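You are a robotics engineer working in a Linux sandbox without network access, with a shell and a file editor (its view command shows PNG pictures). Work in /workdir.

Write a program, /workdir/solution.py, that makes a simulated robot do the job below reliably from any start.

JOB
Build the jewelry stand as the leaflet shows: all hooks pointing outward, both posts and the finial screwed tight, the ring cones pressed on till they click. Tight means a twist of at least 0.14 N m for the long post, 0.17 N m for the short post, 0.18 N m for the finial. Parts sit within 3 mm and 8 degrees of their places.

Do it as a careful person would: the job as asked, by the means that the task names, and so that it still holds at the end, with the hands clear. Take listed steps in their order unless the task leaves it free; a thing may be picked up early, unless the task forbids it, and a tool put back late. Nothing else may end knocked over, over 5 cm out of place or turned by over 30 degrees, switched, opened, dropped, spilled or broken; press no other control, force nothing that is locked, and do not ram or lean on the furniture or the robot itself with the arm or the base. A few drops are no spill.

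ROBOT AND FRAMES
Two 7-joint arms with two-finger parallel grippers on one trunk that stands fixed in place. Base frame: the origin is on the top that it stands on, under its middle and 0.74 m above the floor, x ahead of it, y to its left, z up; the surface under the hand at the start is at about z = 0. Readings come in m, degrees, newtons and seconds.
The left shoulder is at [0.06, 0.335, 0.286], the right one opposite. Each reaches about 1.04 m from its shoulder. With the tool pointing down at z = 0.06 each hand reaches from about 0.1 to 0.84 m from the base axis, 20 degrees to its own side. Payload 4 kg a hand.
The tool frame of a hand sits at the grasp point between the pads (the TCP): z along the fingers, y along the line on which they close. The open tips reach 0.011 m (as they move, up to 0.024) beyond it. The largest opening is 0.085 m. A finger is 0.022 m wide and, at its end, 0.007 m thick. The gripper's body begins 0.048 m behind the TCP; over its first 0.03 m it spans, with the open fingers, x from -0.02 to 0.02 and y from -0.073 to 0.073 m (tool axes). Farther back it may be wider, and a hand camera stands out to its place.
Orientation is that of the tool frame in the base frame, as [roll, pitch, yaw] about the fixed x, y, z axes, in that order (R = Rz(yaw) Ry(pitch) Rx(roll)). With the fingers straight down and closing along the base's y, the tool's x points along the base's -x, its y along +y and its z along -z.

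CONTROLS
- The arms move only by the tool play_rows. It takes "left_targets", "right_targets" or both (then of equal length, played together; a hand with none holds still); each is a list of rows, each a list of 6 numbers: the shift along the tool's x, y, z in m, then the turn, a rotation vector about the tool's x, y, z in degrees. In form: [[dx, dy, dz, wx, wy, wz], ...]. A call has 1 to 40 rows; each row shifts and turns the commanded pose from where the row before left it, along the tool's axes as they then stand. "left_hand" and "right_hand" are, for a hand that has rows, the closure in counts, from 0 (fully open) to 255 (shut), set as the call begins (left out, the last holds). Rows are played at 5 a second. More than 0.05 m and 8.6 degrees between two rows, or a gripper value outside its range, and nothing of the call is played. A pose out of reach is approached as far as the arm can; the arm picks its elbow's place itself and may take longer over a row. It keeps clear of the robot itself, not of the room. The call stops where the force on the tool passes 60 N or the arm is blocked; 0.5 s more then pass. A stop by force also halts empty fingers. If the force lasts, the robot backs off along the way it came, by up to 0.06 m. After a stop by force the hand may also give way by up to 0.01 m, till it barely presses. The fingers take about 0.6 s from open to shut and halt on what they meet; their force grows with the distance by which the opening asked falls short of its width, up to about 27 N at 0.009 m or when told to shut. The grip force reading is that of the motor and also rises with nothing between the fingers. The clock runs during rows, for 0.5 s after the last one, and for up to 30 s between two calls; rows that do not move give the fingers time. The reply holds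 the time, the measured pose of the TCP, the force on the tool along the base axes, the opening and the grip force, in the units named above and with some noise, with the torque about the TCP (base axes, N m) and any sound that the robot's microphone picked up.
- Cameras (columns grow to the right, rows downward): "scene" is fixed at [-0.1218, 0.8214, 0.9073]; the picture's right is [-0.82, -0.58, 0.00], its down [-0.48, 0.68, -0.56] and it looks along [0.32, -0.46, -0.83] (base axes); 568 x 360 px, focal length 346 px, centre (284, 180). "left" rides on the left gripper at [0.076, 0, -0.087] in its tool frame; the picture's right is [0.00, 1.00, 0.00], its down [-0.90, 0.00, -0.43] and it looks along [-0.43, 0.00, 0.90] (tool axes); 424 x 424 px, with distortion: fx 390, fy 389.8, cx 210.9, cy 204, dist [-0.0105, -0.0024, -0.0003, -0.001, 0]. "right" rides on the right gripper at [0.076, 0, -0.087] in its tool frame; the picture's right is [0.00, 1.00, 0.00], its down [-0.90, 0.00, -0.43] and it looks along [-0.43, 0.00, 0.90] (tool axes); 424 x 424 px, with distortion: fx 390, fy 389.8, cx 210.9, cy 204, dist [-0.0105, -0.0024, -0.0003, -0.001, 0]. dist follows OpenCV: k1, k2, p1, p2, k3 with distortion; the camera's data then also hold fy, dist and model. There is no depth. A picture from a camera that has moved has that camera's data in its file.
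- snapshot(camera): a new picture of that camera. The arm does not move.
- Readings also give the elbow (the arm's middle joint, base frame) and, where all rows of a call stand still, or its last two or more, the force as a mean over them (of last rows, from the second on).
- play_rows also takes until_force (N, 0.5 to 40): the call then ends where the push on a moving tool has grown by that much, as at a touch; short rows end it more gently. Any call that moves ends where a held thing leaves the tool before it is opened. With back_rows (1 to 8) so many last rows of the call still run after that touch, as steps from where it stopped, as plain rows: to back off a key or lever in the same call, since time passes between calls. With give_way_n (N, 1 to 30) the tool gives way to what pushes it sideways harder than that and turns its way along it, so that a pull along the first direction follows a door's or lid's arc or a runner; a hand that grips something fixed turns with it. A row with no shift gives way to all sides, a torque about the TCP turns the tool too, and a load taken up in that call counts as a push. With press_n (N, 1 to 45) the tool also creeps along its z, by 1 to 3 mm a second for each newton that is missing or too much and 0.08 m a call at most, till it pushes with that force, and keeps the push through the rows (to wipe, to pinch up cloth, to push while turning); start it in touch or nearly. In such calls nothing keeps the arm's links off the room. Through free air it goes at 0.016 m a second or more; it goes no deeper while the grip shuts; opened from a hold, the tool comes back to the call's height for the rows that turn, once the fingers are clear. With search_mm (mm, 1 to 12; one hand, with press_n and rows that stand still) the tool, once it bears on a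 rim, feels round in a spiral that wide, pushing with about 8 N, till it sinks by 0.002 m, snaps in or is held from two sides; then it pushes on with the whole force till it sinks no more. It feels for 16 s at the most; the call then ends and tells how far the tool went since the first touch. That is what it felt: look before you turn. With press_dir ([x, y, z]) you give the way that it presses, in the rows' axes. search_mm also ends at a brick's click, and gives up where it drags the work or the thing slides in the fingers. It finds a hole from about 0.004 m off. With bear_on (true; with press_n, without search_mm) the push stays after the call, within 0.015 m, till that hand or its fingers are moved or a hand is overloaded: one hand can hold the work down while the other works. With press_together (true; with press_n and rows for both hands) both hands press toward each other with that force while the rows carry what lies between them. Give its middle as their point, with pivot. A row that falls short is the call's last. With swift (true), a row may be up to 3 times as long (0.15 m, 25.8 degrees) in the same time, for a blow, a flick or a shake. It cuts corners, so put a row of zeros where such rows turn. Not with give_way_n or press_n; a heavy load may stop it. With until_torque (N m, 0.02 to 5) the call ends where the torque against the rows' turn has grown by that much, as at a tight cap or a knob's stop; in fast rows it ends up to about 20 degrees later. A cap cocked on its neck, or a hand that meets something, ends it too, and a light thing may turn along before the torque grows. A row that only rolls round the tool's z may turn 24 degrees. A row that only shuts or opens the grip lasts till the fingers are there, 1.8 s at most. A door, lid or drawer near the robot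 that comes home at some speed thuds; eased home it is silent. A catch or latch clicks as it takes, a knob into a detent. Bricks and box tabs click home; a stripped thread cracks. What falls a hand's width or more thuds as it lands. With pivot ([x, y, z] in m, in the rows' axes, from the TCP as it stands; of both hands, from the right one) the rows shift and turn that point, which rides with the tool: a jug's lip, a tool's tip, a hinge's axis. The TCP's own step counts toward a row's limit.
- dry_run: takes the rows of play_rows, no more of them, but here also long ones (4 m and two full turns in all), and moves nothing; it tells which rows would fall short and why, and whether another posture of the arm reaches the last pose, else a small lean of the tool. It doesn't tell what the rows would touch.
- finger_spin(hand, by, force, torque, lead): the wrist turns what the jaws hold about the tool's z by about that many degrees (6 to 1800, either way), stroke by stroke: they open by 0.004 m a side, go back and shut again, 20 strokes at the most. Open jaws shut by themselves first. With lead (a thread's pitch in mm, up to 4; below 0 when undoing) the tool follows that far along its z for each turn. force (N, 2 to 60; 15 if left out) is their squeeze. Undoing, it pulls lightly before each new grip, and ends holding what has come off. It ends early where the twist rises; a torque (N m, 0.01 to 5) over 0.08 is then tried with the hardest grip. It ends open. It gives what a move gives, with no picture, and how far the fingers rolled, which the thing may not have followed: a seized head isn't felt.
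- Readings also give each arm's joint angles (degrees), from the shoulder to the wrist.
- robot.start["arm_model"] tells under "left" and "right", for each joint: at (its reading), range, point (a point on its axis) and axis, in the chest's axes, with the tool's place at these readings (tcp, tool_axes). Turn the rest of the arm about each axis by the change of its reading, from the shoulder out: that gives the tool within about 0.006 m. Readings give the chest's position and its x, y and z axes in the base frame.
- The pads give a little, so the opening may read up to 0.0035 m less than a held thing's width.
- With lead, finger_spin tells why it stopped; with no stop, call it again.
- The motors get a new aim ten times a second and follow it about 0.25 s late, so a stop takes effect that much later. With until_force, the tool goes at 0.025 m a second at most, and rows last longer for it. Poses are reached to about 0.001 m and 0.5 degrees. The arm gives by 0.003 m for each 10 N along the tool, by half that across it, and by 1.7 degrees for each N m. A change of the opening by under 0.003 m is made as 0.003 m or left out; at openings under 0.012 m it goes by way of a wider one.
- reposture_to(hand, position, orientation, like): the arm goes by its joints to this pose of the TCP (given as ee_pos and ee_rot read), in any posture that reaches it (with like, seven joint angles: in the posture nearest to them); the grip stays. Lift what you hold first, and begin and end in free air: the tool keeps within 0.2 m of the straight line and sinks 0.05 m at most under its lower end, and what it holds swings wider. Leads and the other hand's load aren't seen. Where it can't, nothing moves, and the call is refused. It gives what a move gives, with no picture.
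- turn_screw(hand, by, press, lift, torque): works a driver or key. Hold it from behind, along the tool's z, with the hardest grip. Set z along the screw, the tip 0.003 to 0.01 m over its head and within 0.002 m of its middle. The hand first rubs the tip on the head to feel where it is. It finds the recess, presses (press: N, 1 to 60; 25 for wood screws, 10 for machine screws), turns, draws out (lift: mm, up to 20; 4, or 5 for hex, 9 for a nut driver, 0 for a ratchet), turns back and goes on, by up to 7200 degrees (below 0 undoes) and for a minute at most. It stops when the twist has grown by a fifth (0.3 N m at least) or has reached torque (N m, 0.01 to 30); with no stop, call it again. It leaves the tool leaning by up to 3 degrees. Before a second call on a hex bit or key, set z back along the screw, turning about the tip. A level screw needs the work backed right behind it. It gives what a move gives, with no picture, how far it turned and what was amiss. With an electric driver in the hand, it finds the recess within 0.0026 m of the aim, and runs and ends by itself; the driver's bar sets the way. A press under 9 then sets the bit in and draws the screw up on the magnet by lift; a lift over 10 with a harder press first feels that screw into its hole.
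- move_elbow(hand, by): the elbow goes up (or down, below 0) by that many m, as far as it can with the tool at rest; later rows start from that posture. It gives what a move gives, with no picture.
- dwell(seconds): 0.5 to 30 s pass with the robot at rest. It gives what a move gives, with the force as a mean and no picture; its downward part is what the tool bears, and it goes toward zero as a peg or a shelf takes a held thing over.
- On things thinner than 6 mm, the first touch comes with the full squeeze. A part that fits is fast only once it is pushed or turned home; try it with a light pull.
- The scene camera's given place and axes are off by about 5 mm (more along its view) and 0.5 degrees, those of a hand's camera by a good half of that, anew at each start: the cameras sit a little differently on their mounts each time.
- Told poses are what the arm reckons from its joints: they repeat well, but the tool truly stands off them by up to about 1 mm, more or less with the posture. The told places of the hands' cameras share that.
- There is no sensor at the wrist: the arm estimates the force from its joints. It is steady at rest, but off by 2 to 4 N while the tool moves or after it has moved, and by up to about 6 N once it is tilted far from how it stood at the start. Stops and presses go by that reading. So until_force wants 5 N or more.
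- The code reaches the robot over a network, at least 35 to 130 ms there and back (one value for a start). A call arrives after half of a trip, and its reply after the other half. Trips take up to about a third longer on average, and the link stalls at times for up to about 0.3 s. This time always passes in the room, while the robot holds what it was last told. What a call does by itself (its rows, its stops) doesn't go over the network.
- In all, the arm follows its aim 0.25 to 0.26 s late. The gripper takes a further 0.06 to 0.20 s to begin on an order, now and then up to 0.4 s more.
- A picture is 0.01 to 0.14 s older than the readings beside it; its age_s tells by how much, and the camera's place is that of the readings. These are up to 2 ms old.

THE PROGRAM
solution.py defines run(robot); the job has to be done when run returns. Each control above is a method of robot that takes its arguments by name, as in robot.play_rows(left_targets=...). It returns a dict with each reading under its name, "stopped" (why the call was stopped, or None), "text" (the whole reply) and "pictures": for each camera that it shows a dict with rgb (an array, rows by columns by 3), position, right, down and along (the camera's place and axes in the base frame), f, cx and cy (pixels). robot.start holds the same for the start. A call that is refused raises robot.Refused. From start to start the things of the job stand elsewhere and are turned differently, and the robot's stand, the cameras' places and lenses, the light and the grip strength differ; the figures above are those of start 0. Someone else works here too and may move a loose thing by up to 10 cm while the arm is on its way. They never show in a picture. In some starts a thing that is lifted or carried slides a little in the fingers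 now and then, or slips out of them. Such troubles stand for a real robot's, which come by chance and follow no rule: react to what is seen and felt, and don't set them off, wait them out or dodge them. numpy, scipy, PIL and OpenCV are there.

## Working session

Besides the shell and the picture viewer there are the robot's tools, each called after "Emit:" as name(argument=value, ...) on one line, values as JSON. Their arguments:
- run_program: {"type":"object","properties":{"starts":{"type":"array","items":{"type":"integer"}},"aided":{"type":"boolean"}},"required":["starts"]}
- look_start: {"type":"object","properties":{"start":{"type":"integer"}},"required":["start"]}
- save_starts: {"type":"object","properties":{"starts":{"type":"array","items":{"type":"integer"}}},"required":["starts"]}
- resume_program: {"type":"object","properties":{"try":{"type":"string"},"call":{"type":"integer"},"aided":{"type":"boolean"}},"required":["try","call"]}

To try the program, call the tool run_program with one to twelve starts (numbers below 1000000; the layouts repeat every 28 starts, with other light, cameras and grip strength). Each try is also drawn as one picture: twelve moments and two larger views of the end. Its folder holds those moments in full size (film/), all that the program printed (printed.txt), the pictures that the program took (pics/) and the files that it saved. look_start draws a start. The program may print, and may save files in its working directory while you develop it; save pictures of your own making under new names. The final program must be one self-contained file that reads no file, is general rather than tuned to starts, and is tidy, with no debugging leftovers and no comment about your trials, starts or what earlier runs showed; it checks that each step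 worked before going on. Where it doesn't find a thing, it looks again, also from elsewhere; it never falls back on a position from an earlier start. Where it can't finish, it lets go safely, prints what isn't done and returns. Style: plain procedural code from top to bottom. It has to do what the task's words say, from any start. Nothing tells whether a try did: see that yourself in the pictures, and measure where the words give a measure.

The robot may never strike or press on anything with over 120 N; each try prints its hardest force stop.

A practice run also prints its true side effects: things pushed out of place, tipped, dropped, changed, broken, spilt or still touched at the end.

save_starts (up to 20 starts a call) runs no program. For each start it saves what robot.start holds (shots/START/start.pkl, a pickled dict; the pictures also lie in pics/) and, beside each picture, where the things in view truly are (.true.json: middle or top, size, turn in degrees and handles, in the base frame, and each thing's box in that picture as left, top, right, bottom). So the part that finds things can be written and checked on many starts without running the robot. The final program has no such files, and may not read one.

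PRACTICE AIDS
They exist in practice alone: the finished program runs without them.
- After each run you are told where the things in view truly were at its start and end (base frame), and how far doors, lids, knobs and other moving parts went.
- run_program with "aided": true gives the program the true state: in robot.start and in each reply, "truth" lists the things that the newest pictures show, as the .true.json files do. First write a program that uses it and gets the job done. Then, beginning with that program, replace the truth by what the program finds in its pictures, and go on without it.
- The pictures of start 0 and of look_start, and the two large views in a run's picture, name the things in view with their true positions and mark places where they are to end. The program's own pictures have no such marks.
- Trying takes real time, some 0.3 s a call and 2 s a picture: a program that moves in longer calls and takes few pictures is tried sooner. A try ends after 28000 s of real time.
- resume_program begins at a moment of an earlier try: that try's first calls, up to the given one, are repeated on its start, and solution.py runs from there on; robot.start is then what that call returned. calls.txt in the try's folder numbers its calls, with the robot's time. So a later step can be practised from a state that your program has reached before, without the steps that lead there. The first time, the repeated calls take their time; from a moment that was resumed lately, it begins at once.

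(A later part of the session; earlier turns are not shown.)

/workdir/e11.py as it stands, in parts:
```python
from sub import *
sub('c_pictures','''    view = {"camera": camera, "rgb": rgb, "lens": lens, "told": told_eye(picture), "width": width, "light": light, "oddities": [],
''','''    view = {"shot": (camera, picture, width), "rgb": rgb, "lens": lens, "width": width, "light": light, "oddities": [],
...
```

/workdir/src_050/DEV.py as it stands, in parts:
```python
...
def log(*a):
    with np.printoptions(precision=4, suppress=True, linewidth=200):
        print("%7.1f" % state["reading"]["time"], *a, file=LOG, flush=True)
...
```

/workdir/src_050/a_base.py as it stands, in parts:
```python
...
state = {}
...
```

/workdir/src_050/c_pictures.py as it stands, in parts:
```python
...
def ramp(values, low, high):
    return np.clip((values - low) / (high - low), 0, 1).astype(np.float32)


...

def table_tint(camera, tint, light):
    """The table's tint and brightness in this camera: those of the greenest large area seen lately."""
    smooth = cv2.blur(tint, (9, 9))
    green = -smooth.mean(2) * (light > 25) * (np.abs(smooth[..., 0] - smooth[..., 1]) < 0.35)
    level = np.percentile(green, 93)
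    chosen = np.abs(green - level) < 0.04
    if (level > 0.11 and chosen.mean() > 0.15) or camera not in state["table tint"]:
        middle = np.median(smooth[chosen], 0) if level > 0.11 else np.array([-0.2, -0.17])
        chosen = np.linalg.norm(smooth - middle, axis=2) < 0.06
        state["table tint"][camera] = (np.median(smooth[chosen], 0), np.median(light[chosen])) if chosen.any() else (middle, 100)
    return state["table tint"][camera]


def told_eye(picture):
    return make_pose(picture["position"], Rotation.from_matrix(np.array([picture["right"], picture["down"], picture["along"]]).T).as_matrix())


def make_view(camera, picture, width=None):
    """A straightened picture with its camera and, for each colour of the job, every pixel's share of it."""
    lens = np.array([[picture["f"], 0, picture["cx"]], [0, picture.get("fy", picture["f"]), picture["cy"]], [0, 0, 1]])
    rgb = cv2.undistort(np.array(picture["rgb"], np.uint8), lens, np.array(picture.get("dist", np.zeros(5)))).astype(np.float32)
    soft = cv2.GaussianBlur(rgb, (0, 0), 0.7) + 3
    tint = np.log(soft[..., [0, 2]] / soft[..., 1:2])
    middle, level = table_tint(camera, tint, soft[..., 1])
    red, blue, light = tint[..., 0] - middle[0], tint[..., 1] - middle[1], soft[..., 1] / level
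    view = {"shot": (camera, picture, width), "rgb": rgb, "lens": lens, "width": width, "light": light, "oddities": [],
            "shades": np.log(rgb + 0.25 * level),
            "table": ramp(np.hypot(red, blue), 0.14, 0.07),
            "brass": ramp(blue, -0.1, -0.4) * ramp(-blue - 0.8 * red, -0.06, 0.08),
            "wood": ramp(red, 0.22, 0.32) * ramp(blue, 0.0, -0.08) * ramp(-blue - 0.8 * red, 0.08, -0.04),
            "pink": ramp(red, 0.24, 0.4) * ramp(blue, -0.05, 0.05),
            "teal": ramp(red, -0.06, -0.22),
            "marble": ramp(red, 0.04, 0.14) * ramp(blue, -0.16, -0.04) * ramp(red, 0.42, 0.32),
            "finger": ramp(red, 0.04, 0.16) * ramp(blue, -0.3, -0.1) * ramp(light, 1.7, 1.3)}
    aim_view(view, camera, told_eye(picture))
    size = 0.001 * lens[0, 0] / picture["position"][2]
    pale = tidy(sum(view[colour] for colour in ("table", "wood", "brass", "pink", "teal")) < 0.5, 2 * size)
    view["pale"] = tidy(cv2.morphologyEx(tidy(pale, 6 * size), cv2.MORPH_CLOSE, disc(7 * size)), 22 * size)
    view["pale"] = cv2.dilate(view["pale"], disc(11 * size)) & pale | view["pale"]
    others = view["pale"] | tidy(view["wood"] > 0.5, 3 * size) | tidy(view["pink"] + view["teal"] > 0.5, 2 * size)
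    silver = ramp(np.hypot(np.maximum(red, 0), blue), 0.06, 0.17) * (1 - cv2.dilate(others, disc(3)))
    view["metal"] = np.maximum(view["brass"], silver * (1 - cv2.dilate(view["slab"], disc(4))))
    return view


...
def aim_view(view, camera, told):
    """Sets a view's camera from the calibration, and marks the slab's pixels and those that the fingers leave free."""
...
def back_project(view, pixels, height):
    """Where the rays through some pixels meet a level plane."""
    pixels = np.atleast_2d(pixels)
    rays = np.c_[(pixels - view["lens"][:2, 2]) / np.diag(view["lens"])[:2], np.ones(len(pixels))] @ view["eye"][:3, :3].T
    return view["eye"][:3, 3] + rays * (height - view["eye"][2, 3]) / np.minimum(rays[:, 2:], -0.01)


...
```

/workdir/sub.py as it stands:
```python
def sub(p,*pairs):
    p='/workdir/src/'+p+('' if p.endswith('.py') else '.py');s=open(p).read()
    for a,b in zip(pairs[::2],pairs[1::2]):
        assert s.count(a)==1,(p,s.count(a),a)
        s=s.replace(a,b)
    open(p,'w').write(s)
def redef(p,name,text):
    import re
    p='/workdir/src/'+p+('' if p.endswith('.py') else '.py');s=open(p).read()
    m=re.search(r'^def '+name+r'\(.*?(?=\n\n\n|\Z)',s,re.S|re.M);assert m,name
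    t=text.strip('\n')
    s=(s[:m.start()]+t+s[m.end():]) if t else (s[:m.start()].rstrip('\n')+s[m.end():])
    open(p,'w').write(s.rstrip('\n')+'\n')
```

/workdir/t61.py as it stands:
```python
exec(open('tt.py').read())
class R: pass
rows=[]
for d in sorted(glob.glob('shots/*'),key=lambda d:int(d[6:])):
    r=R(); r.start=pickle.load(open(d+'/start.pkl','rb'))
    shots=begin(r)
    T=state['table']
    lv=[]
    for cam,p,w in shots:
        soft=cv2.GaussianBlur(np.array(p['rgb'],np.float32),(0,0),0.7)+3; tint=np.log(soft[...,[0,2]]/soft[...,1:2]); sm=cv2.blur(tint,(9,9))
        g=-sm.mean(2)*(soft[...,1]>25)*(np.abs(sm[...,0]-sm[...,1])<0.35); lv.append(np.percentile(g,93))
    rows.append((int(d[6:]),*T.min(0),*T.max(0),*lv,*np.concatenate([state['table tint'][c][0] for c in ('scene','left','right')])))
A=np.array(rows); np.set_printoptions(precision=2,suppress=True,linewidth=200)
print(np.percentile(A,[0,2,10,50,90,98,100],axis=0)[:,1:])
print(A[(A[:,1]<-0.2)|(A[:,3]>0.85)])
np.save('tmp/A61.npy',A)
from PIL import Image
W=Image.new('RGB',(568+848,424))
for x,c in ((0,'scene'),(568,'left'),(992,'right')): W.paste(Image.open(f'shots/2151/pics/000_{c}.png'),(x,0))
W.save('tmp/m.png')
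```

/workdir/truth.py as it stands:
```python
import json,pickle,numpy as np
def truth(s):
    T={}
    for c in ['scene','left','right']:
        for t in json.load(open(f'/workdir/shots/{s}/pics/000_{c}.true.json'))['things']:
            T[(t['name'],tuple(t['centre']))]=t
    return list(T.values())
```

```bash
cd /workdir && cat src/i_handling.py
```

```text
# ---------------------------------------------------------------- measuring from close by

def sight_of(view, thing):
    """A sight of one part, without the edges that it shares with the stand's parts of the same colour."""
    colour = COLOUR[thing["kind"]]
    others = silhouette(view, solids_of([other for other in fitted() if other is not thing and (colour == "metal" or COLOUR[other["kind"]] == colour)]))
    own = cv2.dilate(silhouette(view, solids_of([thing])), disc(1))
    return view, colour if colour == "pink" else "sharp", SHAPE[thing["kind"]], view["free"] & (own | ~cv2.dilate(others, disc(3)))


def measure_grip(view):
    """Finds out how the held part sits between the fingers, and tells whether that is still as it was gripped."""
    held = state["held"]
    frame, sights = view["tool"] @ shift(z=tip_reach(view["width"]) - 0.007), [(view, "sharp", SHAPE[held["kind"]], view["free"])]
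    if "hub" in held["kind"]:
        turned = best_fit(sights, [held["pose"] @ turn("z", angle) for angle in range(-24, 25, 4)], (0.3, 0.3, 0.3, 0.2, 0.2, 3), held["pose"])[0]
        held["pose"] = held["pose"] @ turn("z", heading((inverse(held["pose"]) @ turned)[:3, 0]))
    local, give = inverse(frame) @ held["pose"], 0.3 if held["kind"] == "mirror" else 1

    def slide(pose):
        return gap(inverse(frame) @ pose @ inverse(local), np.eye(4))

    def merit(result):
        return result[1] - min(0.25, np.dot(slide(result[0]), [50, 0.012]))

    fits = [fit(sights, held["pose"], (0.4, 0.2, 0.4, 0.3, give, 0.3), frame, (4, 3, 2)),
            fit(sights, held["pose"], (0.6, 0.3, 0.6, give, 2 * give, give), frame, (8, 6, 4, 3, 2))]
    if max(fits, key=merit)[1] < 0.75:
        steps = np.linspace(-0.008, 0.008, 5)
        guesses = [frame @ shift(x, 0, z) @ turn("y", angle * give) @ local for x in steps for z in steps for angle in (0, 15, -15)]
        guesses += [raised(held["pose"], -sag) for sag in (0.012, 0.016, 0.02, 0.024)]
        slid = [fit(sights, guess, (1.5, 0.3, 1.5, give, 4 * give, give), frame, (7, 4, 3, 2)) for guess in guesses]
        fits += [result for result in slid if result[1] > 0.62]
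    pose, match, _ = max(fits, key=merit)
    note("grip", held["kind"], match, (inverse(frame) @ pose @ inverse(local))[:3, 3], slide(pose)[1])
    if match < 0.5 or abs(view["width"] - held["width"]) > 0.0025:
        note("DOUBTFUL")
        return False
    distance, angle = slide(pose)
    held["pose"], held["grip"] = pose, inverse(view["tool"]) @ pose
    return distance < 0.0025 and angle < 6


def move_things(things, change):
    for thing in things:
        thing["pose"] = change @ thing["pose"]


def level(change, near):
    """The level part of a change of pose, as it acts near a point."""
    return shift(*apply(change, near)[:2]) @ turn("z", heading(change[:3, 0])) @ shift(*-near[:2])


def tier(hub):
    """A fitted hub and the hooks on it."""
    return [hub] + fitted("long hook" if hub["kind"] == "six-way hub" else "short hook")


def fit_brass(view, things, change, near, play, *marble):
    """The change of pose that brings some of the stand's parts onto their edges in a view."""
    covers = [thing for thing in fitted("dish", "cone", "short hook") + [state["held"]] if thing]
    free = view["free"] & ~cv2.dilate(silhouette(view, solids_of(covers)), disc(4))
    solids = solids_of([thing for thing in things if thing["kind"] not in ("dish", "cone", "short hook")])
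    rest = solids_of([thing for thing in fitted() if not any(thing is other for other in things)])
    mask = cv2.dilate(silhouette(view, placed(solids, change)), disc(1))
    sights = [(view, "brass", solids, free & (mask | ~cv2.dilate(silhouette(view, rest), disc(3))))]
    sights += [(view, "marble", outline, free & ~cv2.dilate(mask, disc(4))) for outline in marble]
    return fit(sights, change, play, shift(*near), (14, 9, 5, 3, 2))


def about(point, degrees):
    return shift(*point) @ turn("z", degrees) @ shift(*-point)


def track_hub(view, guesses=range(-24, 25, 4)):
    """Finds out how far the top hub has turned on its post, and where that stands."""
    for hub in fitted("four-way hub") or fitted("six-way hub"):
        axis, sights = hub["pose"][:3, 3], [(view, "sharp", solids_of(tier(hub)), usable_pixels(view, []))]
        change, match, shown = best_fit(sights, [about(axis, angle) for angle in guesses], (0.5, 0.5, 0.2, 0.1, 0.1, 3), shift(*axis))
        note("hub", match, shown, apply(change, axis) - axis, heading(change[:3, 0]))
        if match > 0.45 and shown > 0.25:
            move_things(tier(hub), about(axis, heading(change[:3, 0])))
            move_things(fitted(), shift(*(apply(change, axis) - axis)[:2]))


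def track_stand(view, near):
    """Brings the stand's pose, and the turn of its top hub, up to date with a view that shows a spot on it."""
    track_hub(view)
    change, match, _ = fit_brass(view, fitted(), np.eye(4), near, (3, 3, 0.3, 0.1, 0.1, 1), placed(SHAPE["slab"], state["slab"]["pose"]))
    note("stand", match, apply(change, near) - near, heading(change[:3, 0]))
    if match < 0.35:
        state["stand lost"] = True
        raise Trouble("the stand does not look as expected")
    move_things(fitted(), level(change, near))
    track_hub(view, (0,))


# ---------------------------------------------------------------- taking and putting down

def avoid(step):
    state["failed"].append((step["hand"], step["pose"] @ step["grasp"]["tool"]))


def approach(step):
    """Takes the arm to the posture above a pick or a place; one that it cannot get to is not planned again."""
    try:
        use(step["hand"])
        travel(step["hand"], step["joints"])
    except Blocked:
        avoid(step)
        raise


def rise(hand, height=HOVER):
    tool = tool_pose(hand)
    move(hand, raised(tool, 0.016), raised(tool, height), step=0.012)


def back_out(pick, **options):
    tool = tool_pose(pick["hand"])
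    return move(pick["hand"], backed(tool, pick["grasp"], 0.016), backed(tool, pick["grasp"]), step=0.012, **options)


def spot_part(thing, view):
    """Makes sure that a part is where it was thought to be, and measures its pose."""
    kind = thing["kind"]
    if thing["fitted"]:
        return track_stand(view, thing["pose"][:3, 3])
    update_things(view)
    if thing["kind"] != kind or not any(other is thing for other in loose()):
        raise Trouble(f"the {kind} is not where it was")
    thing["pose"], match, shown = fit_loose(kind, thing["pose"], (4, 4, 0.3, 0.2, 0.2, 6), (view, usable_pixels(view, fitted())))
    note("spot", kind, match, shown, thing["pose"][:3, 3])
    if match < (0.45 if thing["trust"] == CERTAIN else 0.62) or shown < 0.4:
        forget(thing)
        examine(kind, middle_of(thing))
        raise Trouble(f"the {kind} does not look as expected")


def grip(thing, pick):
    """Looks at a part from close by and closes the jaws on it. After two tries in vain, each further one is made from another side."""
    hand, grasp, kind = pick["hand"], pick["grasp"], thing["kind"]
    approach(pick)
    open_jaws(hand)
    state["doubts"] += 1
    if state["doubts"] > 2:
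        avoid(pick)
    spot_part(thing, look(hand))
    poses = [pose @ turn("z", yaw) for pose in alike(kind, skewed(thing, pick["skew"]), 1) for yaw in range(0, 360, PERIOD[kind])]
    pose = min(poses, key=lambda option: gap(option, pick["pose"])[1])
    distance, angle = gap(pose, pick["pose"])
    if distance > 0.012 or angle > 12:
        raise Trouble(f"the {kind} lies otherwise than expected")
    tool, width = pose @ grasp["tool"], grasp["width"] + grasp["gape"] + SKEW_GAPE * bool(pick["skew"])
    if clearance(tool, hand_shape(width), with_other_arm(obstacles(without=thing), hand)) < pick["least"] - 0.0015:
        avoid(pick)
        raise Trouble(f"there is no room to grip the {kind}")
    if grasp["lengthwise"]:
        set_jaws(hand, width)
    move(hand, backed(tool, grasp, 0.05), backed(tool, grasp, 0.03), width=width, step=0.007)
    if not move(hand, tool, step=0.004, until_force=10)["stopped"] and gap(tool, tool_pose(hand))[0] < 0.003:
        set_jaws(hand, 0)
    note("gripped", opening(hand), grasp["width"], apply(inverse(tool), tool_pose(hand)[:3, 3]))
    if not -0.005 < opening(hand) - grasp["width"] < 0.002:
        set_jaws(hand, width)
        back_out(pick)
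        avoid(pick)
        thing["trust"] = 0.3
        raise Trouble(f"the {kind} was not gripped well")
    state["doubts"] = 0
    offset = apply(inverse(tool_pose(hand)), tool[:3, 3]) * [1, 0, 1]
    thing.update(hand=hand, grasp=grasp, grip=shift(*offset) @ inverse(grasp["tool"]), width=opening(hand))


def take(thing, pick):
    """Grips a part and lifts it, unless it is fast to something."""
    grip(thing, pick)
    state["held"], state["last"], thing["fitted"], tool = thing, thing, False, tool_pose(pick["hand"])
    if back_out(pick, until_force=14)["stopped"]:
        move(pick["hand"], tool, step=0.003)
        let_go(thing)
        avoid(pick)
        raise Trouble(f"the {thing['kind']} does not come free")


def let_go(thing, height=HOVER):
    """Opens the jaws a little and lifts the hand clear of a part."""
    state["held"], thing["trust"] = None, 0.3
    if opening(thing["hand"]) < thing["width"] + 0.004:
        set_jaws(thing["hand"], thing["width"] + thing["grasp"]["gape"])
    rise(thing["hand"], height)


def put_down(place):
    """Sets the held part on the table. A hook does not roll, so its pose is then well known."""
    held = state["held"]
    approach(place)
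    as_gripped = measure_grip(look(held["hand"]))
    tool = place["pose"] @ inverse(held["grip"])
    stopped = move(held["hand"], raised(tool, 0.04), raised(tool, 0.004), step=0.005, until_force=8)["stopped"]
    if not stopped:
        move(held["hand"], raised(tool, -0.0005), step=0.001, until_force=6)
    held["pose"] = place["pose"]
    let_go(held)
    if as_gripped and not stopped and held["kind"] in HOOKS:
        held["trust"] = CERTAIN


def put_down_here():
    """Lowers the held part till it touches what is under it, and lets it go."""
    held = state["held"]
    tool = tool_pose(held["hand"])
    move(held["hand"], raised(tool, -tool[2, 3]), step=0.003, until_force=7)
    held["pose"] = tool_pose(held["hand"]) @ held["grip"]
    let_go(held)


def room_at(spots, points):
    return (np.linalg.norm(spots[:, None, :2] - points[:, :2], axis=2) - points[:, 3]).min(1)


def strokes(thing):
    """Where the finger tips could start and end to push a part to a roomier place, the best first."""
    skin, points, found = apply(thing["pose"], SKIN[thing["kind"]]), obstacles(without=thing), []
    for floor in (0, SLAB_TOP + 0.002)[:1 + (skin[:, 2].max() > SLAB_TOP + 0.012)]:
        in_way = points[np.abs(points[:, 2] - floor - 0.02) < 0.02]
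        needed = min(0.015, room_at(middle_of(thing)[None], in_way)[0] - 0.002)
        for bearing in range(0, 360, 20):
            frame = shift(*middle_of(thing)[:2], floor) @ turn("z", bearing)
            local = apply(inverse(frame), skin)
            lane = local[(np.abs(local[:, 1]) < 0.014) & (local[:, 2] > 0.005), 0]
            for length in (0.05, 0.09) if len(lane) else ():
                path = apply(frame, np.linspace(0.012, length, 8)[:, None] * [1, 0, 0])
                from_post = np.linalg.norm([middle_of(thing)[:2], path[-1, :2]] - state["slab"]["pose"][:2, 3], axis=1)
                if room_at(path, in_way).min() > needed and inside(path, state["edges"]).min() > 0.08 and from_post[1] > min(from_post[0], 0.13):
                    merit = min(0.08, room_at(path[-1:], points[points[:, 2] < 0.15])[0]) - 0.1 * length
                    found.append((merit, apply(frame, [[lane.min() - 0.018, 0, 0], [length - 0.015, 0, 0]])))
    return [ends for _, ends in sorted(found, key=lambda stroke: -stroke[0])]


def plan_shove(thing):
    """A hand, its posture at the outset and the poses by which its shut fingers get behind a part and push it; or None."""
    shape, own = hand_shape(0), balls(apply(thing["pose"], SKIN[thing["kind"]]), 0.002)
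    points = {hand: with_other_arm(obstacles(without=thing), hand) for hand in HANDS}
    tips = [turn("z", yaw) @ turn("y", 180 - lean) @ turn("z", roll) @ shift(z=-tip_reach(0))
            for lean in (0, 25, 45, 62, 75) for yaw in range(0, 360, 30) for roll in range(0, 360, 90 if lean else 360)]
    tips = [raised(tool, 0.0025 - apply(tool, np.vstack(pads(0)))[:, 2].min()) for tool in tips]
    for start, end in strokes(thing)[:24]:
        for tool in tips:
            path = [shift(*start) @ tool @ shift(z=-back) for back in (0.08, 0.04, 0.02, 0)] + [shift(*spot) @ tool for spot in np.linspace(start, end, 5)[1:]]
            for hand in HANDS:
                for series in solve_arm(hand, np.array(path), 10).transpose(1, 0, 2):
                    if (np.abs(np.diff(series, axis=0)).max() < 25 and all(clearance(pose, shape, own) > 0 for pose in path[:4])
                            and all(posture_clearance(hand, joints, shape, points[hand]) > 0.0015 for joints in series[::-1])):
                        return hand, series[0], path
    return None


def shove(thing, hand, joints, path):
    use(hand)
    set_jaws(hand, 0)
    travel(hand, joints)
    if not move(hand, path[3], step=0.005, until_force=7)["stopped"]:
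        move(hand, path[-1], step=0.005, until_force=6)
    move(hand, path[3], path[0], step=0.012)
    thing["pose"] = path[-1] @ inverse(path[3]) @ thing["pose"]
    forget(thing)
```

```bash
cd /workdir && cat src/j_building.py
```

```text
# ---------------------------------------------------------------- building the stand

STEPS = ["mirror", "dish", "cone", "long post", "six-way hub", "long hook", "short post", "four-way hub", "short hook", "finial"]
SEATS = {
    "mirror": [shift(SLOT[0] / 1000, SLOT[1] / 1000, SLAB_TOP) @ turn("z", yaw) for yaw in (0, 180)],
    "dish": [shift(RING[0] / 1000, RING[1] / 1000, SLAB_TOP)],
    "cone": [shift(x / 1000, y / 1000, SLAB_TOP) for x, y in PEGS],
    "long post": [shift(z=SLAB_TOP)],
    "six-way hub": [shift(z=0.088) @ turn("z", yaw) for yaw in range(0, 360, 60)],
    "long hook": [turn("z", yaw) @ shift(0.04, 0, 0.101) for yaw in range(0, 360, 60)],
    "short post": [shift(z=0.114)],
    "four-way hub": [shift(z=0.154) @ turn("z", yaw) for yaw in range(0, 360, 90)],
    "short hook": [turn("z", yaw) @ shift(0.04, 0, 0.167) for yaw in range(0, 360, 90)],
    "finial": [shift(z=0.18)],
}
ENTRY = {"mirror": 0.014, "dish": 0.006, "cone": 0.007, "long post": 0.012, "short post": 0.012, "finial": 0.012,
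         "six-way hub": 0.038, "four-way hub": 0.038, "long hook": 0.0115, "short hook": 0.0115}
SCREWED = ("long post", "short post", "finial")
STANDS_PROUD = {"long post": 0.005, "short post": 0.005, "finial": 0.0075, "cone": 0.0015}
PITCH, STROKE, TIGHT = 1.25, 100, 0.26
CLAMPED = {"short post": "six-way hub", "finial": "four-way hub"}
DRAG = {"six-way hub": 0.5, "four-way hub": 6}
CARRIER = {"long hook": "six-way hub", "short hook": "four-way hub"}


def open_seats(kind):
    """The poses that are still to be filled by a part of this kind; those of hooks go with their hub."""
    seats = [state["slab"]["pose"] @ seat for seat in SEATS[kind]]
    if kind in CARRIER:
        hub = fitted(CARRIER[kind])[0]
        seats = [hub["pose"] @ inverse(SEATS[hub["kind"]][0]) @ seat for seat in SEATS[kind]]
    return [seat for seat in seats if all(gap(seat, thing["pose"])[0] > 0.015 for thing in fitted(kind))]


def nearest_seat(kind, pose):
    options = [option for seat in open_seats(kind) for option in alike(kind, seat, 2)]
    return min(options, key=lambda option: np.dot(gap(option, pose), [1000, 1]))


def insert(held, seat, attempt):
    """Lowers the held part into its seat, feeling for it if need be; tells whether it went in.

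    A hook is tried a little to either side instead, because rubbing on its socket would turn the hub."""
    hand, kind, entry = held["hand"], held["kind"], ENTRY[held["kind"]]
    stop = STANDS_PROUD.get(kind, 0)
    sidesteps = [(0, 1.2, -1.2), (0.6, -0.6, 2.2, -2.2), (0,)][attempt] if kind in CARRIER else (0,)

    def height():
        note("at", (tool_pose(hand) @ held["grip"])[:3, 3] - seat[:3, 3])
        return (tool_pose(hand) @ held["grip"])[2, 3] - seat[2, 3] - stop

    move(hand, raised(seat @ inverse(held["grip"]), entry + 0.014), step=0.012)
    for sidestep in sidesteps:
        tool = seat @ shift(y=sidestep / 1000) @ inverse(held["grip"])
        if not move(hand, raised(tool, entry + 0.004), step=0.003, until_force=8 if sidestep == sidesteps[0] else 30)["stopped"]:
            move(hand, *[raised(tool, entry - depth / 1000) for depth in range(-2, 4)], raised(tool, stop - 0.003), step=0.002, until_force=7)
        if height() < entry - stop - 0.002:
            break
    else:
        if len(sidesteps) > 1:
            return False
    slid = np.clip(height() + stop - entry - 0.0005, 0, 0.005) * (kind in SCREWED)
    entry, stop = entry + slid, stop + slid
    for _ in range(2):
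        if height() < 0.0025:
            break
        play(hand, [STILL] * 10, press_n=8, press_dir=(-tool[2, :3]).tolist(), search_mm=3 + 2 * attempt)
        if height() > entry - stop - 0.002:
            break
    aside = np.linalg.norm((tool_pose(hand) @ held["grip"] - seat)[:2, 3])
    return height() < 0.0025 and (aside < 0.006 or "snap" in state["heard"])


def screw_tight(part):
    """Turns a part down its thread till it bears, then tightens it; gives the twist that was reached.

    The strokes are short, as long ones swing the elbow round and pull the tool off the part's axis."""
    hand, tool = part["hand"], tool_pose(part["hand"])
    state["held"], rolled, reached, torque = None, 0, 0, TIGHT
    for stroke in [STROKE / 2] + [STROKE] * 30:
        reply = call("finger_spin", hand=hand, by=stroke, torque=0.1, lead=PITCH)
        rolled += reply.get("fingers rolled", 0)
        if "twist" in str(reply["stopped"]):
            if "twist" in str(call("finger_spin", hand=hand, by=60, torque=torque)["stopped"]):
                return torque
            reached, torque = 0.1, max(torque - 0.02, 0.21)
        move(hand, raised(tool, -PITCH / 1000 * rolled / 360) @ turn("z", -STROKE / 2))
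        note("joints", joints_of(hand))
    return reached


def press_on(hand, spot, force, step=0.0015):
    """Presses straight down on a spot with shut fingers."""
    if opening(hand) > 0.002:
        set_jaws(hand, 0)
    tool = tool_pose(hand)
    lean = -tool[2, :3]
    corner = 0.0053 * lean + [0.00575 * np.clip(lean[0] / 0.3, -1, 1), 0, tip_reach(0) - 0.0053]
    touch = shift(*(spot - apply(tool, corner))) @ tool
    move(hand, raised(touch, 0.003), step=0.004)
    move(hand, raised(touch, -0.02), step=step, until_force=force)
    note("pressed", tool_pose(hand)[:3, 3] - touch[:3, 3])
    move(hand, raised(touch, 0.02), step=0.008)


def press_cone(cone):
    """Presses on a cone's tip, harder each time, till it clicks; tells whether it did."""
    for force, step in ((22, 0.0015), (36, 0.0015), (40, 0.003)):
        if "snap" not in state["heard"]:
            press_on(cone["hand"], apply(cone["pose"], [0, 0, SHAPE["cone"][0][:, 2].max()]), force, step)
    if "snap" not in state["heard"]: note("NO SNAP")
    return "snap" in state["heard"]


def seen_in_seat(part, views):
    """The pose that some views show for a fitted part: its seat, or stuck above it; None if it is not there."""
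    seat, sights = part["pose"], [sight_of(view, part) for view in views]
    match = fit(sights, seat, (0.5, 0.5, 0.7, 2, 2, 3), None, (5, 3, 2))[1]
    guesses = [seat @ shift(z=height) for height in (0.003, 0.006, 0.009, 0.012)]
    guesses += [seat @ turn("x", tilt) @ shift(z=height) for tilt in (15, -15, 30, -30) for height in (0.005, 0.009) if part["kind"] in HOOKS]
    guesses += [seat @ turn("y", tilt) @ shift(z=0.006) for tilt in (8, -8, 16, -16) if part["kind"] == "mirror"]
    stuck, better, _ = best_fit(sights, guesses, (1, 1, 2, 4, 4, 4), None, (8, 5, 3, 2))
    note("sits", part["kind"], match, "stuck", better, stuck[:3, 3] - seat[:3, 3], gap(stuck, seat)[1])
    if better > max(0.55, match + 0.15) and stuck[2, 3] > seat[2, 3] + 0.002:
        return stuck
    return seat if match > 0.45 else None


def make_sure(part, place):
    """Checks that a part has stayed in its seat, in doubt from two sides, the mirror by its face. A hook that stands proud is pressed down."""
    hand, kind = part["hand"], part["kind"]
    for _ in range(3):
        open_jaws(hand)
        views = [look(hand)]
        track_stand(views[0], part["pose"][:3, 3])
        if kind == "mirror":
            views = [look_at(middle_of(part), 0.27, along=part["pose"][:3, 1])]
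        elif seen_in_seat(part, views) is part["pose"]:
            return
        else:
            views.append(look_at(middle_of(part), 0.27))
        track_stand(views[-1], part["pose"][:3, 3])
        pose = seen_in_seat(part, views)
        if pose is None:
            forget(part)
            raise Trouble(f"the {kind} did not stay in its seat")
        if pose is part["pose"] or kind in (*SCREWED, "cone"):
            return
        if kind not in CARRIER or gap(pose, part["pose"])[1] > 12:
            break
        approach(place)
        press_on(hand, apply(pose, [0, 0, 0.018]), 8)
        rise(hand, 0.03)
    part.update(pose=pose, fitted=False, trust=CERTAIN)
    raise Trouble(f"the {kind} is stuck above its seat")


def fit_part(place):
    """Puts the held part into its seat and makes it fast. One that has slid in the fingers is first gripped anew."""
    held = state["held"]
    hand, kind = held["hand"], held["kind"]
    approach(place)
    state["heard"] = ""
    for attempt in range(3):
        view = look(hand)
        track_stand(view, place["pose"][:3, 3])
        if not measure_grip(view) and kind != "mirror" and held.get("regrips", 0) < 2:
            held.update(grasp=held["grasp"] | {"fits": False}, regrips=held.get("regrips", 0) + 1)
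            raise Trouble(f"the {kind} sits badly in the fingers")
        seat = nearest_seat(kind, place["pose"])
        checkpoint("seat")
        if insert(held, seat, attempt):
            break
        move(hand, raised(tool_pose(hand), 0.02), raised(seat @ inverse(held["grip"]), HOVER), step=0.01)
    else:
        held.update(grasp=held["grasp"] | {"fits": kind == "mirror"}, regrips=0)
        raise Trouble(f"the {kind} does not go into its seat")
    held.update(pose=seat, fitted=True)
    if kind in SCREWED:
        held["twist"] = screw_tight(held)
        note("TWIST", held["twist"])
    let_go(held, 0.072 if kind == "cone" else HOVER)
    if kind == "cone":
        held["clicked"] = press_cone(held)
    make_sure(held, place)
    if held.get("twist") == 0:
        held["fitted"] = False
        raise Trouble(f"the {kind} does not catch its thread")


def turn_hub(hub, angle):
    """Grips a fitted hub from above and turns it, with its hooks, about the post. It is watched, as it may slip in the jaws."""
    goal = hub["pose"] @ turn("z", angle)
    steps = plan(hub, [goal])
    if not steps:
        raise Trouble(f"the {hub['kind']} cannot be reached")
    note("TURN", angle)
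    grip(hub, steps[0])
    hand, axis = hub["hand"], hub["pose"][:3, 3]
    for _ in range(4):
        track_hub(look(hand))
        tool, angle = tool_pose(hand), wrap(heading(goal[:3, 0]) - heading(hub["pose"][:3, 0]))
        if abs(angle) < 0.8:
            break
        move(hand, *[about(axis, part) @ tool for part in np.linspace(0, angle, int(abs(angle) / 5) + 2)[1:]])
        move_things(tier(hub), about(axis, heading((tool_pose(hand) @ inverse(tool))[:3, 0])))
    let_go(hub)
    open_jaws(hand)
    track_stand(look(hand), axis)


def misalignment(hub):
    return wrap(heading(state["slab"]["pose"][:3, 0]) - heading(hub["pose"][:3, 0]), PERIOD[hub["kind"]])


def check_fitted(parts, spot):
    """Makes sure that some fitted parts are all still there; one that several views do not show is struck off."""
    for _ in range(5):
        view = look_at(spot, 0.3)
        track_stand(view, spot)
        parts = [part for part in parts if seen_in_seat(part, [view]) is None]
        if not parts:
            return
    for part in parts:
        forget(part)
    raise Trouble(f"a {parts[0]['kind']} has left its seat")


def align_hub(hub):
    """Turns a hub into line with the slab, allowing for the screw on top to drag it along a little."""
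    check_fitted(tier(hub)[1:], apply(hub["pose"], [0, 0, 0.02]))
    hub["turns"], angle = hub.get("turns", 0) + 1, misalignment(hub) + DRAG[hub["kind"]]
    hub["aligned"] = abs(angle) < 0.6 + 0.6 * hub["turns"]
    note("ALIGN", angle)
    if not hub["aligned"]:
        turn_hub(hub, angle)


def deliver(kind):
    """Carries the held part to its seat or to where it is gripped anew."""
    held = state["held"]
    steps = held["kind"] == kind and plan(held, open_seats(kind))
    if steps and len(steps) == 2:
        return fit_part(steps[1])
    steps = steps or plan(held)
    if not steps:
        state["failed"].clear()
        held["grip"] = inverse(held["grasp"]["tool"])
        raise Trouble(f"there is nowhere to put the {held['kind']}")
    put_down(steps[1])


def helpful_turn(hub, planner):
    """An angle by which to turn a hub so that a plan can be made, or None."""
    parts, period = tier(hub), PERIOD[hub["kind"]]
    for angle in sorted(misalignment(hub) + np.arange(-180, 180, period / 2), key=abs)[1:]:
        change = about(hub["pose"][:3, 3], angle)
        move_things(parts, change)
        steps = planner()
        move_things(parts, inverse(change))
        if steps and plan(hub, [change @ hub["pose"]]):
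            return angle
    return None


def pick_cost(thing, things, least=SQUEEZE):
    """How hard it would be to pick up a part if only some given things were about."""
    actual, state["things"] = state["things"], things
    steps = plan(thing, least=least)
    state["things"] = actual
    return steps[0]["cost"] + steps[0]["grasp"]["cost"] if steps else np.inf


def cramped_part():
    """A loose part that the growing stand would box in before its turn has come; or None."""
    slab = state["slab"]["pose"]
    for thing in loose(*STEPS[1:]):
        if thing.setdefault("rescues left", 3) and np.linalg.norm(middle_of(thing) - slab[:3, 3]) < 0.25:
            kinds = STEPS[:STEPS.index(thing["kind"]) + (COUNT[thing["kind"]] > 1)]
            stand = [{"kind": kind, "pose": slab @ seat, "fitted": True} for kind in kinds for seat in SEATS[kind][:COUNT[kind]]]
            later = pick_cost(thing, fitted() + stand, LEAST_ROOM)
            if later > 150 and later >= pick_cost(thing, fitted()) + 100:
                return thing
            thing["rescues left"] = 0
    return None


def rescue(thing, due):
    """Takes a cramped part away from the stand. One that cannot be gripped is pushed away, unless its kind is due anyway."""
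    thing["rescues left"] -= 1
    if steps := thing["rescues left"] and plan(thing, least=SQUEEZE):
        note("RESCUE", thing["kind"], middle_of(thing), steps[0]["cost"])
        return take(thing, steps[0])
    thing["rescues left"] = 0
    if push := thing["kind"] != due and thing["match"] > 0.7 and plan_shove(thing):
        note("SHOVE early", thing["kind"], push[2][3][:3, 2:].ravel(), push[2][-1][:3, 3])
        shove(thing, *push)
    return None


def make_way(thing):
    """For a part that cannot be fitted as things stand: turns its hub, looks at it again, or else gets it out into the open."""
    hub = thing["kind"] in HOOKS and fitted(CARRIER[thing["kind"]])[0]
    angle = hub and plan(thing) and helpful_turn(hub, lambda: plan(thing, open_seats(thing["kind"])))
    if angle:
        return turn_hub(hub, angle)
    thing["snags"] = thing.get("snags", 0) + 1
    if thing["snags"] % 2:
        state["failed"] = [(hand, tool) for hand, tool in state["failed"] if thing["snags"] % 6 < 5 and gap(tool, thing["pose"])[0] < 0.05]
        view, thing["trust"] = look_at(middle_of(thing), 0.3), thing["trust"] * (thing["trust"] == CERTAIN)
        update_things(view)
        if not thing["trust"]:
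            forget(thing)
        return None
    if pick_cost(thing, fitted()) + 100 < pick_cost(thing, state["things"]):
        distances = [(np.linalg.norm(middle_of(other) - middle_of(thing)), other) for other in loose() if other is not thing]
        for distance, other in sorted(distances, key=lambda entry: entry[0]):
            steps = distance < 0.12 and plan(other)
            if steps:
                note("NEIGHBOUR", other["kind"])
                return take(other, steps[0])
    steps, push = plan(thing, least=SQUEEZE), thing["match"] > 0.62 and plan_shove(thing)
    if steps and not (push and thing["snags"] > 4):
        note("SQUEEZE", thing["kind"], steps[0]["cost"])
        return take(thing, steps[0])
    angle = hub and not steps and gap(hub["pose"], thing["pose"])[0] < 0.17 and helpful_turn(hub, lambda: plan(thing, least=SQUEEZE))
    if angle:
        return turn_hub(hub, angle)
    if push:
        note("SHOVE", thing["kind"], push[2][3][:3, 2:].ravel(), push[2][-1][:3, 3])
        return shove(thing, *push)
    return search_for(thing["kind"])


def fetch(kind):
    """Picks up the part of this kind that is easiest to fit."""
    options = []
    for thing in sorted(loose(kind), key=lambda other: (other is not state["last"], -other["trust"])):
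        steps = plan(thing, open_seats(kind))
        if steps:
            options.append((sum(step["cost"] + REGRIP_COST / 2 for step in steps) + 1000 * (1 - thing["match"]), thing, steps))
            if thing is state["last"]:
                break
    if options:
        _, thing, steps = min(options, key=lambda option: option[0])
        note("PLAN", kind, [(s["hand"][0], [i for i, g in enumerate(GRASPS[kind]) if g is s["grasp"]], s["skew"], round(s["cost"]), s["pose"][:2, 3].round(2).tolist()) for s in steps])
        return take(thing, steps[0])
    make_way(min(loose(kind), key=lambda thing: (thing.get("snags", 0), -thing["match"])))
    raise Trouble(f"there was no way to fit a {kind}")


def examine_oddities(kind, oddities, most):
    """While a part is missing, takes a close look at those odd things that might be it."""
    spots = [(match, spot) for match, odd_kind, spot in oddities if odd_kind == kind]
    for _ in range(most):
        taken = cKDTree([middle_of(thing) for thing in state["things"]] + state["examined"][-6:])
        spots = [(match, spot) for match, spot in spots if taken.query(spot)[0] > 0.03]
        if spots and missing(kind):
            state["examined"].append(max(spots, key=lambda entry: entry[0])[1])
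            examine(kind, state["examined"][-1])


def follow_hint(kind):
    """Looks for a part that has gone missing near where it was last known."""
    spot, oddities = state["hints"][kind].pop(0), []
    for distance in (0.38, 0.5, 0.45):
        if missing(kind):
            view = look_at(spot, distance)
            update_things(view)
            oddities += view["oddities"]
    examine_oddities(kind, oddities, 2)


def search_for(kind):
    """Looks all over the table for a part, then into the corners that those pictures have left out."""
    state["sweeps"] += 1
    views, oddities = views_of(sweep_table([], state["sweeps"] % 3)), []
    cells = WITHIN_REACH[inside(WITHIN_REACH, state["edges"]) > 0.03]
    for looks_left in range(10, -1, -1):
        for view in views:
            update_things(view)
            oddities += view["oddities"]
            cells = cells[~well_shown(view, cells) | (pick_pixels(view["pale"], project(view, cells)) > 0)]
        if not (missing(kind) and len(cells) and looks_left):
            break
        spot = cells[np.argmax(cKDTree(cells).query_ball_point(cells, 0.1, return_length=True))]
        views, cells = [], cells[np.linalg.norm(cells - spot, axis=1) > 0.12]
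        with suppress(Trouble):
            views.append(look_at(spot, 0.4))
    examine_oddities(kind, oddities, 4)
    raise Trouble(f"a {kind} was missing")


def find_stand_again():
    """Finds the slab after it has been shifted."""
    slab = state["slab"]["pose"]
    view = look_at(slab[:3, 3], 0.5)
    free = usable_pixels(view, []) & ~cv2.dilate(tidy(view["brass"] + view["pink"] + view["teal"] > 0.5, 1), disc(2))
    poses = [thing["pose"] @ turn("z", yaw) for thing in search(view, "marble", free) for yaw in (0, 180)]
    pose = min(poses, key=lambda option: np.dot(gap(option, slab), [1000, 1]), default=None)
    if pose is None or gap(pose, slab)[0] > 0.15:
        raise Trouble("the slab is not where it was")
    note("SLAB", pose[:3, 3] - slab[:3, 3], gap(pose, slab))
    guesses = [level(pose @ shift(x=step / 1000) @ inverse(slab), slab[:3, 3]) for step in (0, 20, -20, 40, -40)]
    fits = [fit_brass(view, fitted(), guess, pose[:3, 3], (5, 5, 0.3, 0.1, 0.1, 2), placed(SHAPE["slab"], slab)) for guess in guesses]
    move_things(fitted(), level(max(fits, key=lambda option: option[1])[0], slab[:3, 3]))
    state["stand lost"] = False
    track_stand(view, pose[:3, 3])


def is_ambiguous(thing):
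    """Whether a part is a hook that seems to stand on its peg or its head; one picture hardly tells those poses apart."""
    return thing["kind"] in HOOKS and abs(thing["pose"][2, 2]) > 0.7 and thing["trust"] < CERTAIN and not thing.get("examined")


def advance(kind):
    """Does the next thing that is needed to fit a part of this kind."""
    hubs = [hub for hub in fitted(CLAMPED.get(kind)) if not hub.get("aligned")]
    lost = [other for other in STEPS if missing(other) and state["hints"][other]]
    if state["stand lost"]:
        find_stand_again()
    elif state["held"]:
        deliver(kind)
    elif lost:
        follow_hint(lost[0])
    elif cramped := cramped_part():
        rescue(cramped, kind)
    elif hubs:
        align_hub(hubs[0])
    elif hook := next(filter(is_ambiguous, loose(kind)), None):
        hook["examined"] = True
        examine(kind, middle_of(hook))
    elif loose(kind):
        fetch(kind)
    else:
        search_for(kind)
```

```bash
cd /workdir && cat tt.py b.sh && time python t61.py
```

```text
exec(open('dv.py').read())
def note(*a):
    if os.environ.get('V'): print(*a)
def checkpoint(*a,**k): pass
def load(f):
    s,_,n,_=pickle.load(open(f,'rb'));state.update({"doubts":0,"trail":{h:[] for h in HANDS}}|s)
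    if isinstance(state["hints"], list): state["hints"] = {k: [p for kk, p in state["hints"] if kk == k] for k in SHAPE}
def last(run): return sorted(glob.glob(f'runs/{run}/c*.pkl'))[-1]
def show(kind,steps): return steps and [(s["hand"][0], [i for i, g in enumerate(GRASPS[kind]) if g is s["grasp"]], s["skew"], round(s["cost"]), s["pose"][:2, 3].round(2).tolist()) for s in steps]
def dump(*kinds):
    for t in state['things']:
        if not kinds or t['kind'] in kinds: print(t['kind'],t['pose'][:3,3].round(3),'fit' if t['fitted'] else '', round(t.get('match',0),2), round(t.get('trust',0),2), 'z',t['pose'][:3,2].round(2),'x',t['pose'][:3,0].round(2))
def why(thing,poses,label,fits=False):
    pts={h:with_other_arm(obstacles(without=thing),h) for h in HANDS}
    for h in HANDS:
        out=[]
        for i,g in enumerate(GRASPS[thing['kind']]):
            if fits and not g['fits']: continue
            c,j=reach_costs(h,g,np.array(poses))
            for k in np.flatnonzero(np.isfinite(c)):
                out.append((i,round(c[k]),round(1000*posture_clearance(h,j[k,0],g['shape'],pts[h])),round(1000*posture_clearance(h,j[k,1],OPEN_HAND,pts[h]))))
        print(label,h,sorted(out,key=lambda o:-min(o[2],o[3]))[:8])
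#!/bin/bash
# b.sh test-file 'python lines appended'
cd /workdir; ./build.sh src/DEV.py src/T_$1.py; shift; for l in "$@"; do echo "$l" >> solution.py; done
[[-1.27 -1.4   0.72  0.36  0.11  0.16  0.17 -0.34 -0.28 -0.28 -0.31 -0.3  -0.27]
 [-0.37 -1.08  0.73  0.42  0.17  0.18  0.18 -0.29 -0.27 -0.25 -0.28 -0.27 -0.27]
 [-0.12 -0.99  0.76  0.51  0.18  0.19  0.19 -0.24 -0.25 -0.23 -0.25 -0.24 -0.24]
 [-0.07 -0.74  0.78  0.74  0.2   0.21  0.21 -0.19 -0.19 -0.18 -0.2  -0.19 -0.2 ]
 [-0.06 -0.46  0.8   1.01  0.22  0.23  0.22 -0.14 -0.14 -0.14 -0.15 -0.15 -0.15]
 [-0.05 -0.35  1.18  1.1   0.23  0.25  0.24 -0.12 -0.13 -0.12 -0.12 -0.13 -0.12]
 [-0.05 -0.33  1.5   1.5   0.25  0.26  0.24  0.03 -0.1  -0.1  -0.09 -0.11 -0.11]]
[[  13.     -0.15   -0.37    1.24    0.92    0.2     0.2     0.2    -0.22   -0.17   -0.15   -0.22   -0.19   -0.19]
 [1021.     -0.21   -0.53    1.25    1.04    0.2     0.21    0.2    -0.16   -0.23   -0.15   -0.24   -0.16   -0.23]
 [1049.     -0.41   -0.55    1.14    0.81    0.18    0.2     0.21   -0.08   -0.27   -0.17   -0.2    -0.14   -0.25]
 [1077.     -0.37   -0.5     1.12    0.79    0.21    0.21    0.21   -0.21   -0.21   -0.14   -0.25   -0.21   -0.2 ]
 [2151.     -1.27   -1.4     1.5     1.5     0.11    0.22    0.22    0.03   -0.14   -0.16   -0.26   -0.18   -0.24]
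 [3009.     -0.38   -0.48    0.92    0.73    0.19    0.19    0.19   -0.23   -0.13   -0.24   -0.13   -0.23   -0.13]]
real	0m34.268s
user	0m32.370s
sys	0m2.626s
```

View /workdir/tmp/m.png

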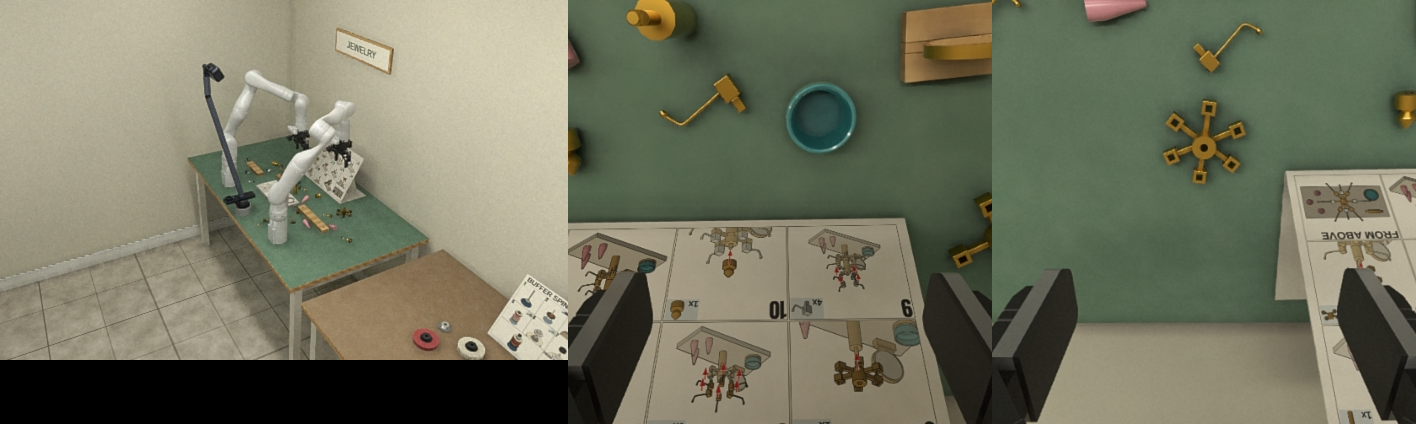

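```bash
cd /workdir && cp -r src src_056 && cat > e70.py <<'EOF'
from sub import *
redef('c_pictures','table_tint','''def table_tint(camera, view, tint, light):
    """The table's tint and brightness in this camera: those of the greenest area before the robot, and later of large areas like it."""
    earlier, region = state["table tint"].get(camera), np.ones(light.shape, bool)
    if not earlier:
        distances = np.linalg.norm(back_project(view, np.argwhere(region)[:, ::-1], 0) - [0.35, 0, 0], axis=1).reshape(region.shape)
        region = distances < distances.min() + 0.4
    smooth, light = cv2.blur(tint, (9, 9))[region], light[region]
    green = -smooth.mean(1) * (light > 25) * (np.abs(smooth[:, 0] - smooth[:, 1]) < 0.35)
    level = np.percentile(green, 93, method="nearest")
    chosen = np.abs(green - level) < 0.04
    middle = np.median(smooth[chosen], 0) if level > 0.11 else np.array([-0.19, -0.19])
    if not earlier or (level > 0.11 and chosen.mean() > 0.15 and np.linalg.norm(middle - earlier[0]) < 0.14):
        chosen = np.linalg.norm(smooth - middle, axis=1) < 0.06
        state["table tint"][camera] = (np.median(smooth[chosen], 0), np.median(light[chosen])) if chosen.any() else (middle, 100)
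    return state["table tint"][camera]
''')
sub('c_pictures','''    soft = cv2.GaussianBlur(rgb, (0, 0), 0.7) + 3
    tint = np.log(soft[..., [0, 2]] / soft[..., 1:2])
    middle, level = table_tint(camera, tint, soft[..., 1])
    red, blue, light = tint[..., 0] - middle[0], tint[..., 1] - middle[1], soft[..., 1] / level
    view = {"shot": (camera, picture, width), "rgb": rgb, "lens": lens, "width": width, "light": light, "oddities": [],
            "shades": np.log(rgb + 0.25 * level),
            "table": ramp(np.hypot(red, blue), 0.14, 0.07),
            "brass": ramp(blue, -0.1, -0.4) * ramp(-blue - 0.8 * red, -0.06, 0.08),
            "wood": ramp(red, 0.22, 0.32) * ramp(blue, 0.0, -0.08) * ramp(-blue - 0.8 * red, 0.08, -0.04),
            "pink": ramp(red, 0.24, 0.4) * ramp(blue, -0.05, 0.05),
            "teal": ramp(red, -0.06, -0.22),
            "marble": ramp(red, 0.04, 0.14) * ramp(blue, -0.16, -0.04) * ramp(red, 0.42, 0.32),
            "finger": ramp(red, 0.04, 0.16) * ramp(blue, -0.3, -0.1) * ramp(light, 1.7, 1.3)}
    aim_view(view, camera, told_eye(picture))
''','''    view = {"shot": (camera, picture, width), "rgb": rgb, "lens": lens, "width": width, "oddities": []}
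    aim_view(view, camera, told_eye(picture))
    soft = cv2.GaussianBlur(rgb, (0, 0), 0.7) + 3
    tint = np.log(soft[..., [0, 2]] / soft[..., 1:2])
    middle, level = table_tint(camera, view, tint, soft[..., 1])
    red, blue, light = tint[..., 0] - middle[0], tint[..., 1] - middle[1], soft[..., 1] / level
    view |= {"light": light,
             "shades": np.log(rgb + 0.25 * level),
             "table": ramp(np.hypot(red, blue), 0.14, 0.07),
             "brass": ramp(blue, -0.1, -0.4) * ramp(-blue - 0.8 * red, -0.06, 0.08),
             "wood": ramp(red, 0.22, 0.32) * ramp(blue, 0.0, -0.08) * ramp(-blue - 0.8 * red, 0.08, -0.04),
             "pink": ramp(red, 0.24, 0.4) * ramp(blue, -0.05, 0.05),
             "teal": ramp(red, -0.06, -0.22),
             "marble": ramp(red, 0.04, 0.14) * ramp(blue, -0.16, -0.04) * ramp(red, 0.42, 0.32),
             "finger": ramp(red, 0.04, 0.16) * ramp(blue, -0.3, -0.1) * ramp(light, 1.7, 1.3)}
''')
EOF
python e70.py; cat dv.py | head -20; python -c "import numpy; print(numpy.__version__)"; ./b.sh a; time python t61.py
```

```text
import pickle,glob,time,sys,json,os
for f in sorted(glob.glob('/workdir/src/[a-z]_*.py')): exec(compile(open(f).read(),f,'exec'))
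from mont import mont
from truth import truth
np.set_printoptions(precision=4,suppress=True,linewidth=170)
def rpose(g,h): return make_pose(g[h+'_ee_pos'],Rotation.from_euler('xyz',g[h+'_ee_rot'],degrees=True).as_matrix())
def fresh():
    state.clear();state.update({'slab':None,'held':None,'table tint':{},'mount':{},'mount error':{}})
def told(p): return make_pose(p['position'],Rotation.from_matrix(np.array([p['right'],p['down'],p['along']]).T).as_matrix())
def old(path):
    r=pickle.load(open(path,'rb'));h=list(r['pictures'])[0];p=r['pictures'][h];g=r['reading']
    state['mount'].setdefault(h,inverse(rpose(g,h))@told(p))
    v=make_view(h,p,g[h+'_gripper_width']);v['truth']=r.get('truth');return v
def bgr(v,z=1,g=.7): return cv2.resize((255*(v['rgb'][...,::-1]/255)**g).astype(np.uint8),None,fx=z,fy=z,interpolation=cv2.INTER_CUBIC)
def draw(im,v,solids,z=1,col=(0,0,255),free=None):
    for p in ((contour(v,solids,v['free'] if free is None else free)[1]+.5)*z-.5).round().astype(int): cv2.circle(im,tuple(map(int,p)),0,col,1)
def classes(v):
    im=np.zeros(v['rgb'].shape,np.float32)
    for k,c in dict(table=(0,70,0),brass=(0,200,255),wood=(30,70,150),pink=(255,0,255),teal=(255,200,0),metal=(120,0,0),pale=(120,120,120)).items(): im+=v[k][...,None]*c
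    return (im*(0.4+0.6*v['free'][...,None])).clip(0,255).astype(np.uint8)
2.3.5
2302 solution.py
[[-0.41 -1.11  0.72  0.36  0.11  0.16  0.17 -0.34 -0.28 -0.28 -0.31 -0.3  -0.27]
 [-0.28 -1.05  0.73  0.42  0.17  0.18  0.18 -0.29 -0.27 -0.25 -0.28 -0.27 -0.27]
 [-0.11 -0.99  0.76  0.51  0.18  0.19  0.19 -0.24 -0.25 -0.23 -0.25 -0.24 -0.24]
 [-0.07 -0.72  0.78  0.74  0.2   0.21  0.21 -0.19 -0.19 -0.18 -0.2  -0.19 -0.2 ]
 [-0.06 -0.46  0.8   1.    0.22  0.23  0.22 -0.14 -0.15 -0.14 -0.15 -0.15 -0.15]
 [-0.05 -0.35  1.13  1.1   0.23  0.25  0.24 -0.12 -0.12 -0.12 -0.12 -0.13 -0.12]
 [-0.05 -0.33  1.25  1.11  0.25  0.26  0.24 -0.07 -0.1  -0.1  -0.09 -0.11 -0.11]]
[[  13.     -0.15   -0.37    1.24    0.92    0.2     0.2     0.2    -0.23   -0.17   -0.15   -0.22   -0.19   -0.19]
 [1021.     -0.21   -0.53    1.25    1.04    0.2     0.21    0.2    -0.16   -0.23   -0.15   -0.24   -0.16   -0.23]
 [1049.     -0.41   -0.55    1.14    0.81    0.18    0.2     0.21   -0.07   -0.26   -0.17   -0.2    -0.14   -0.25]
 [1077.     -0.37   -0.5     1.12    0.79    0.21    0.21    0.21   -0.21   -0.2    -0.14   -0.25   -0.21   -0.19]
 [3009.     -0.38   -0.48    0.92    0.73    0.19    0.19    0.19   -0.23   -0.12   -0.23   -0.13   -0.23   -0.13]]
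real	0m42.466s
user	1m10.065s
sys	0m5.515s
```

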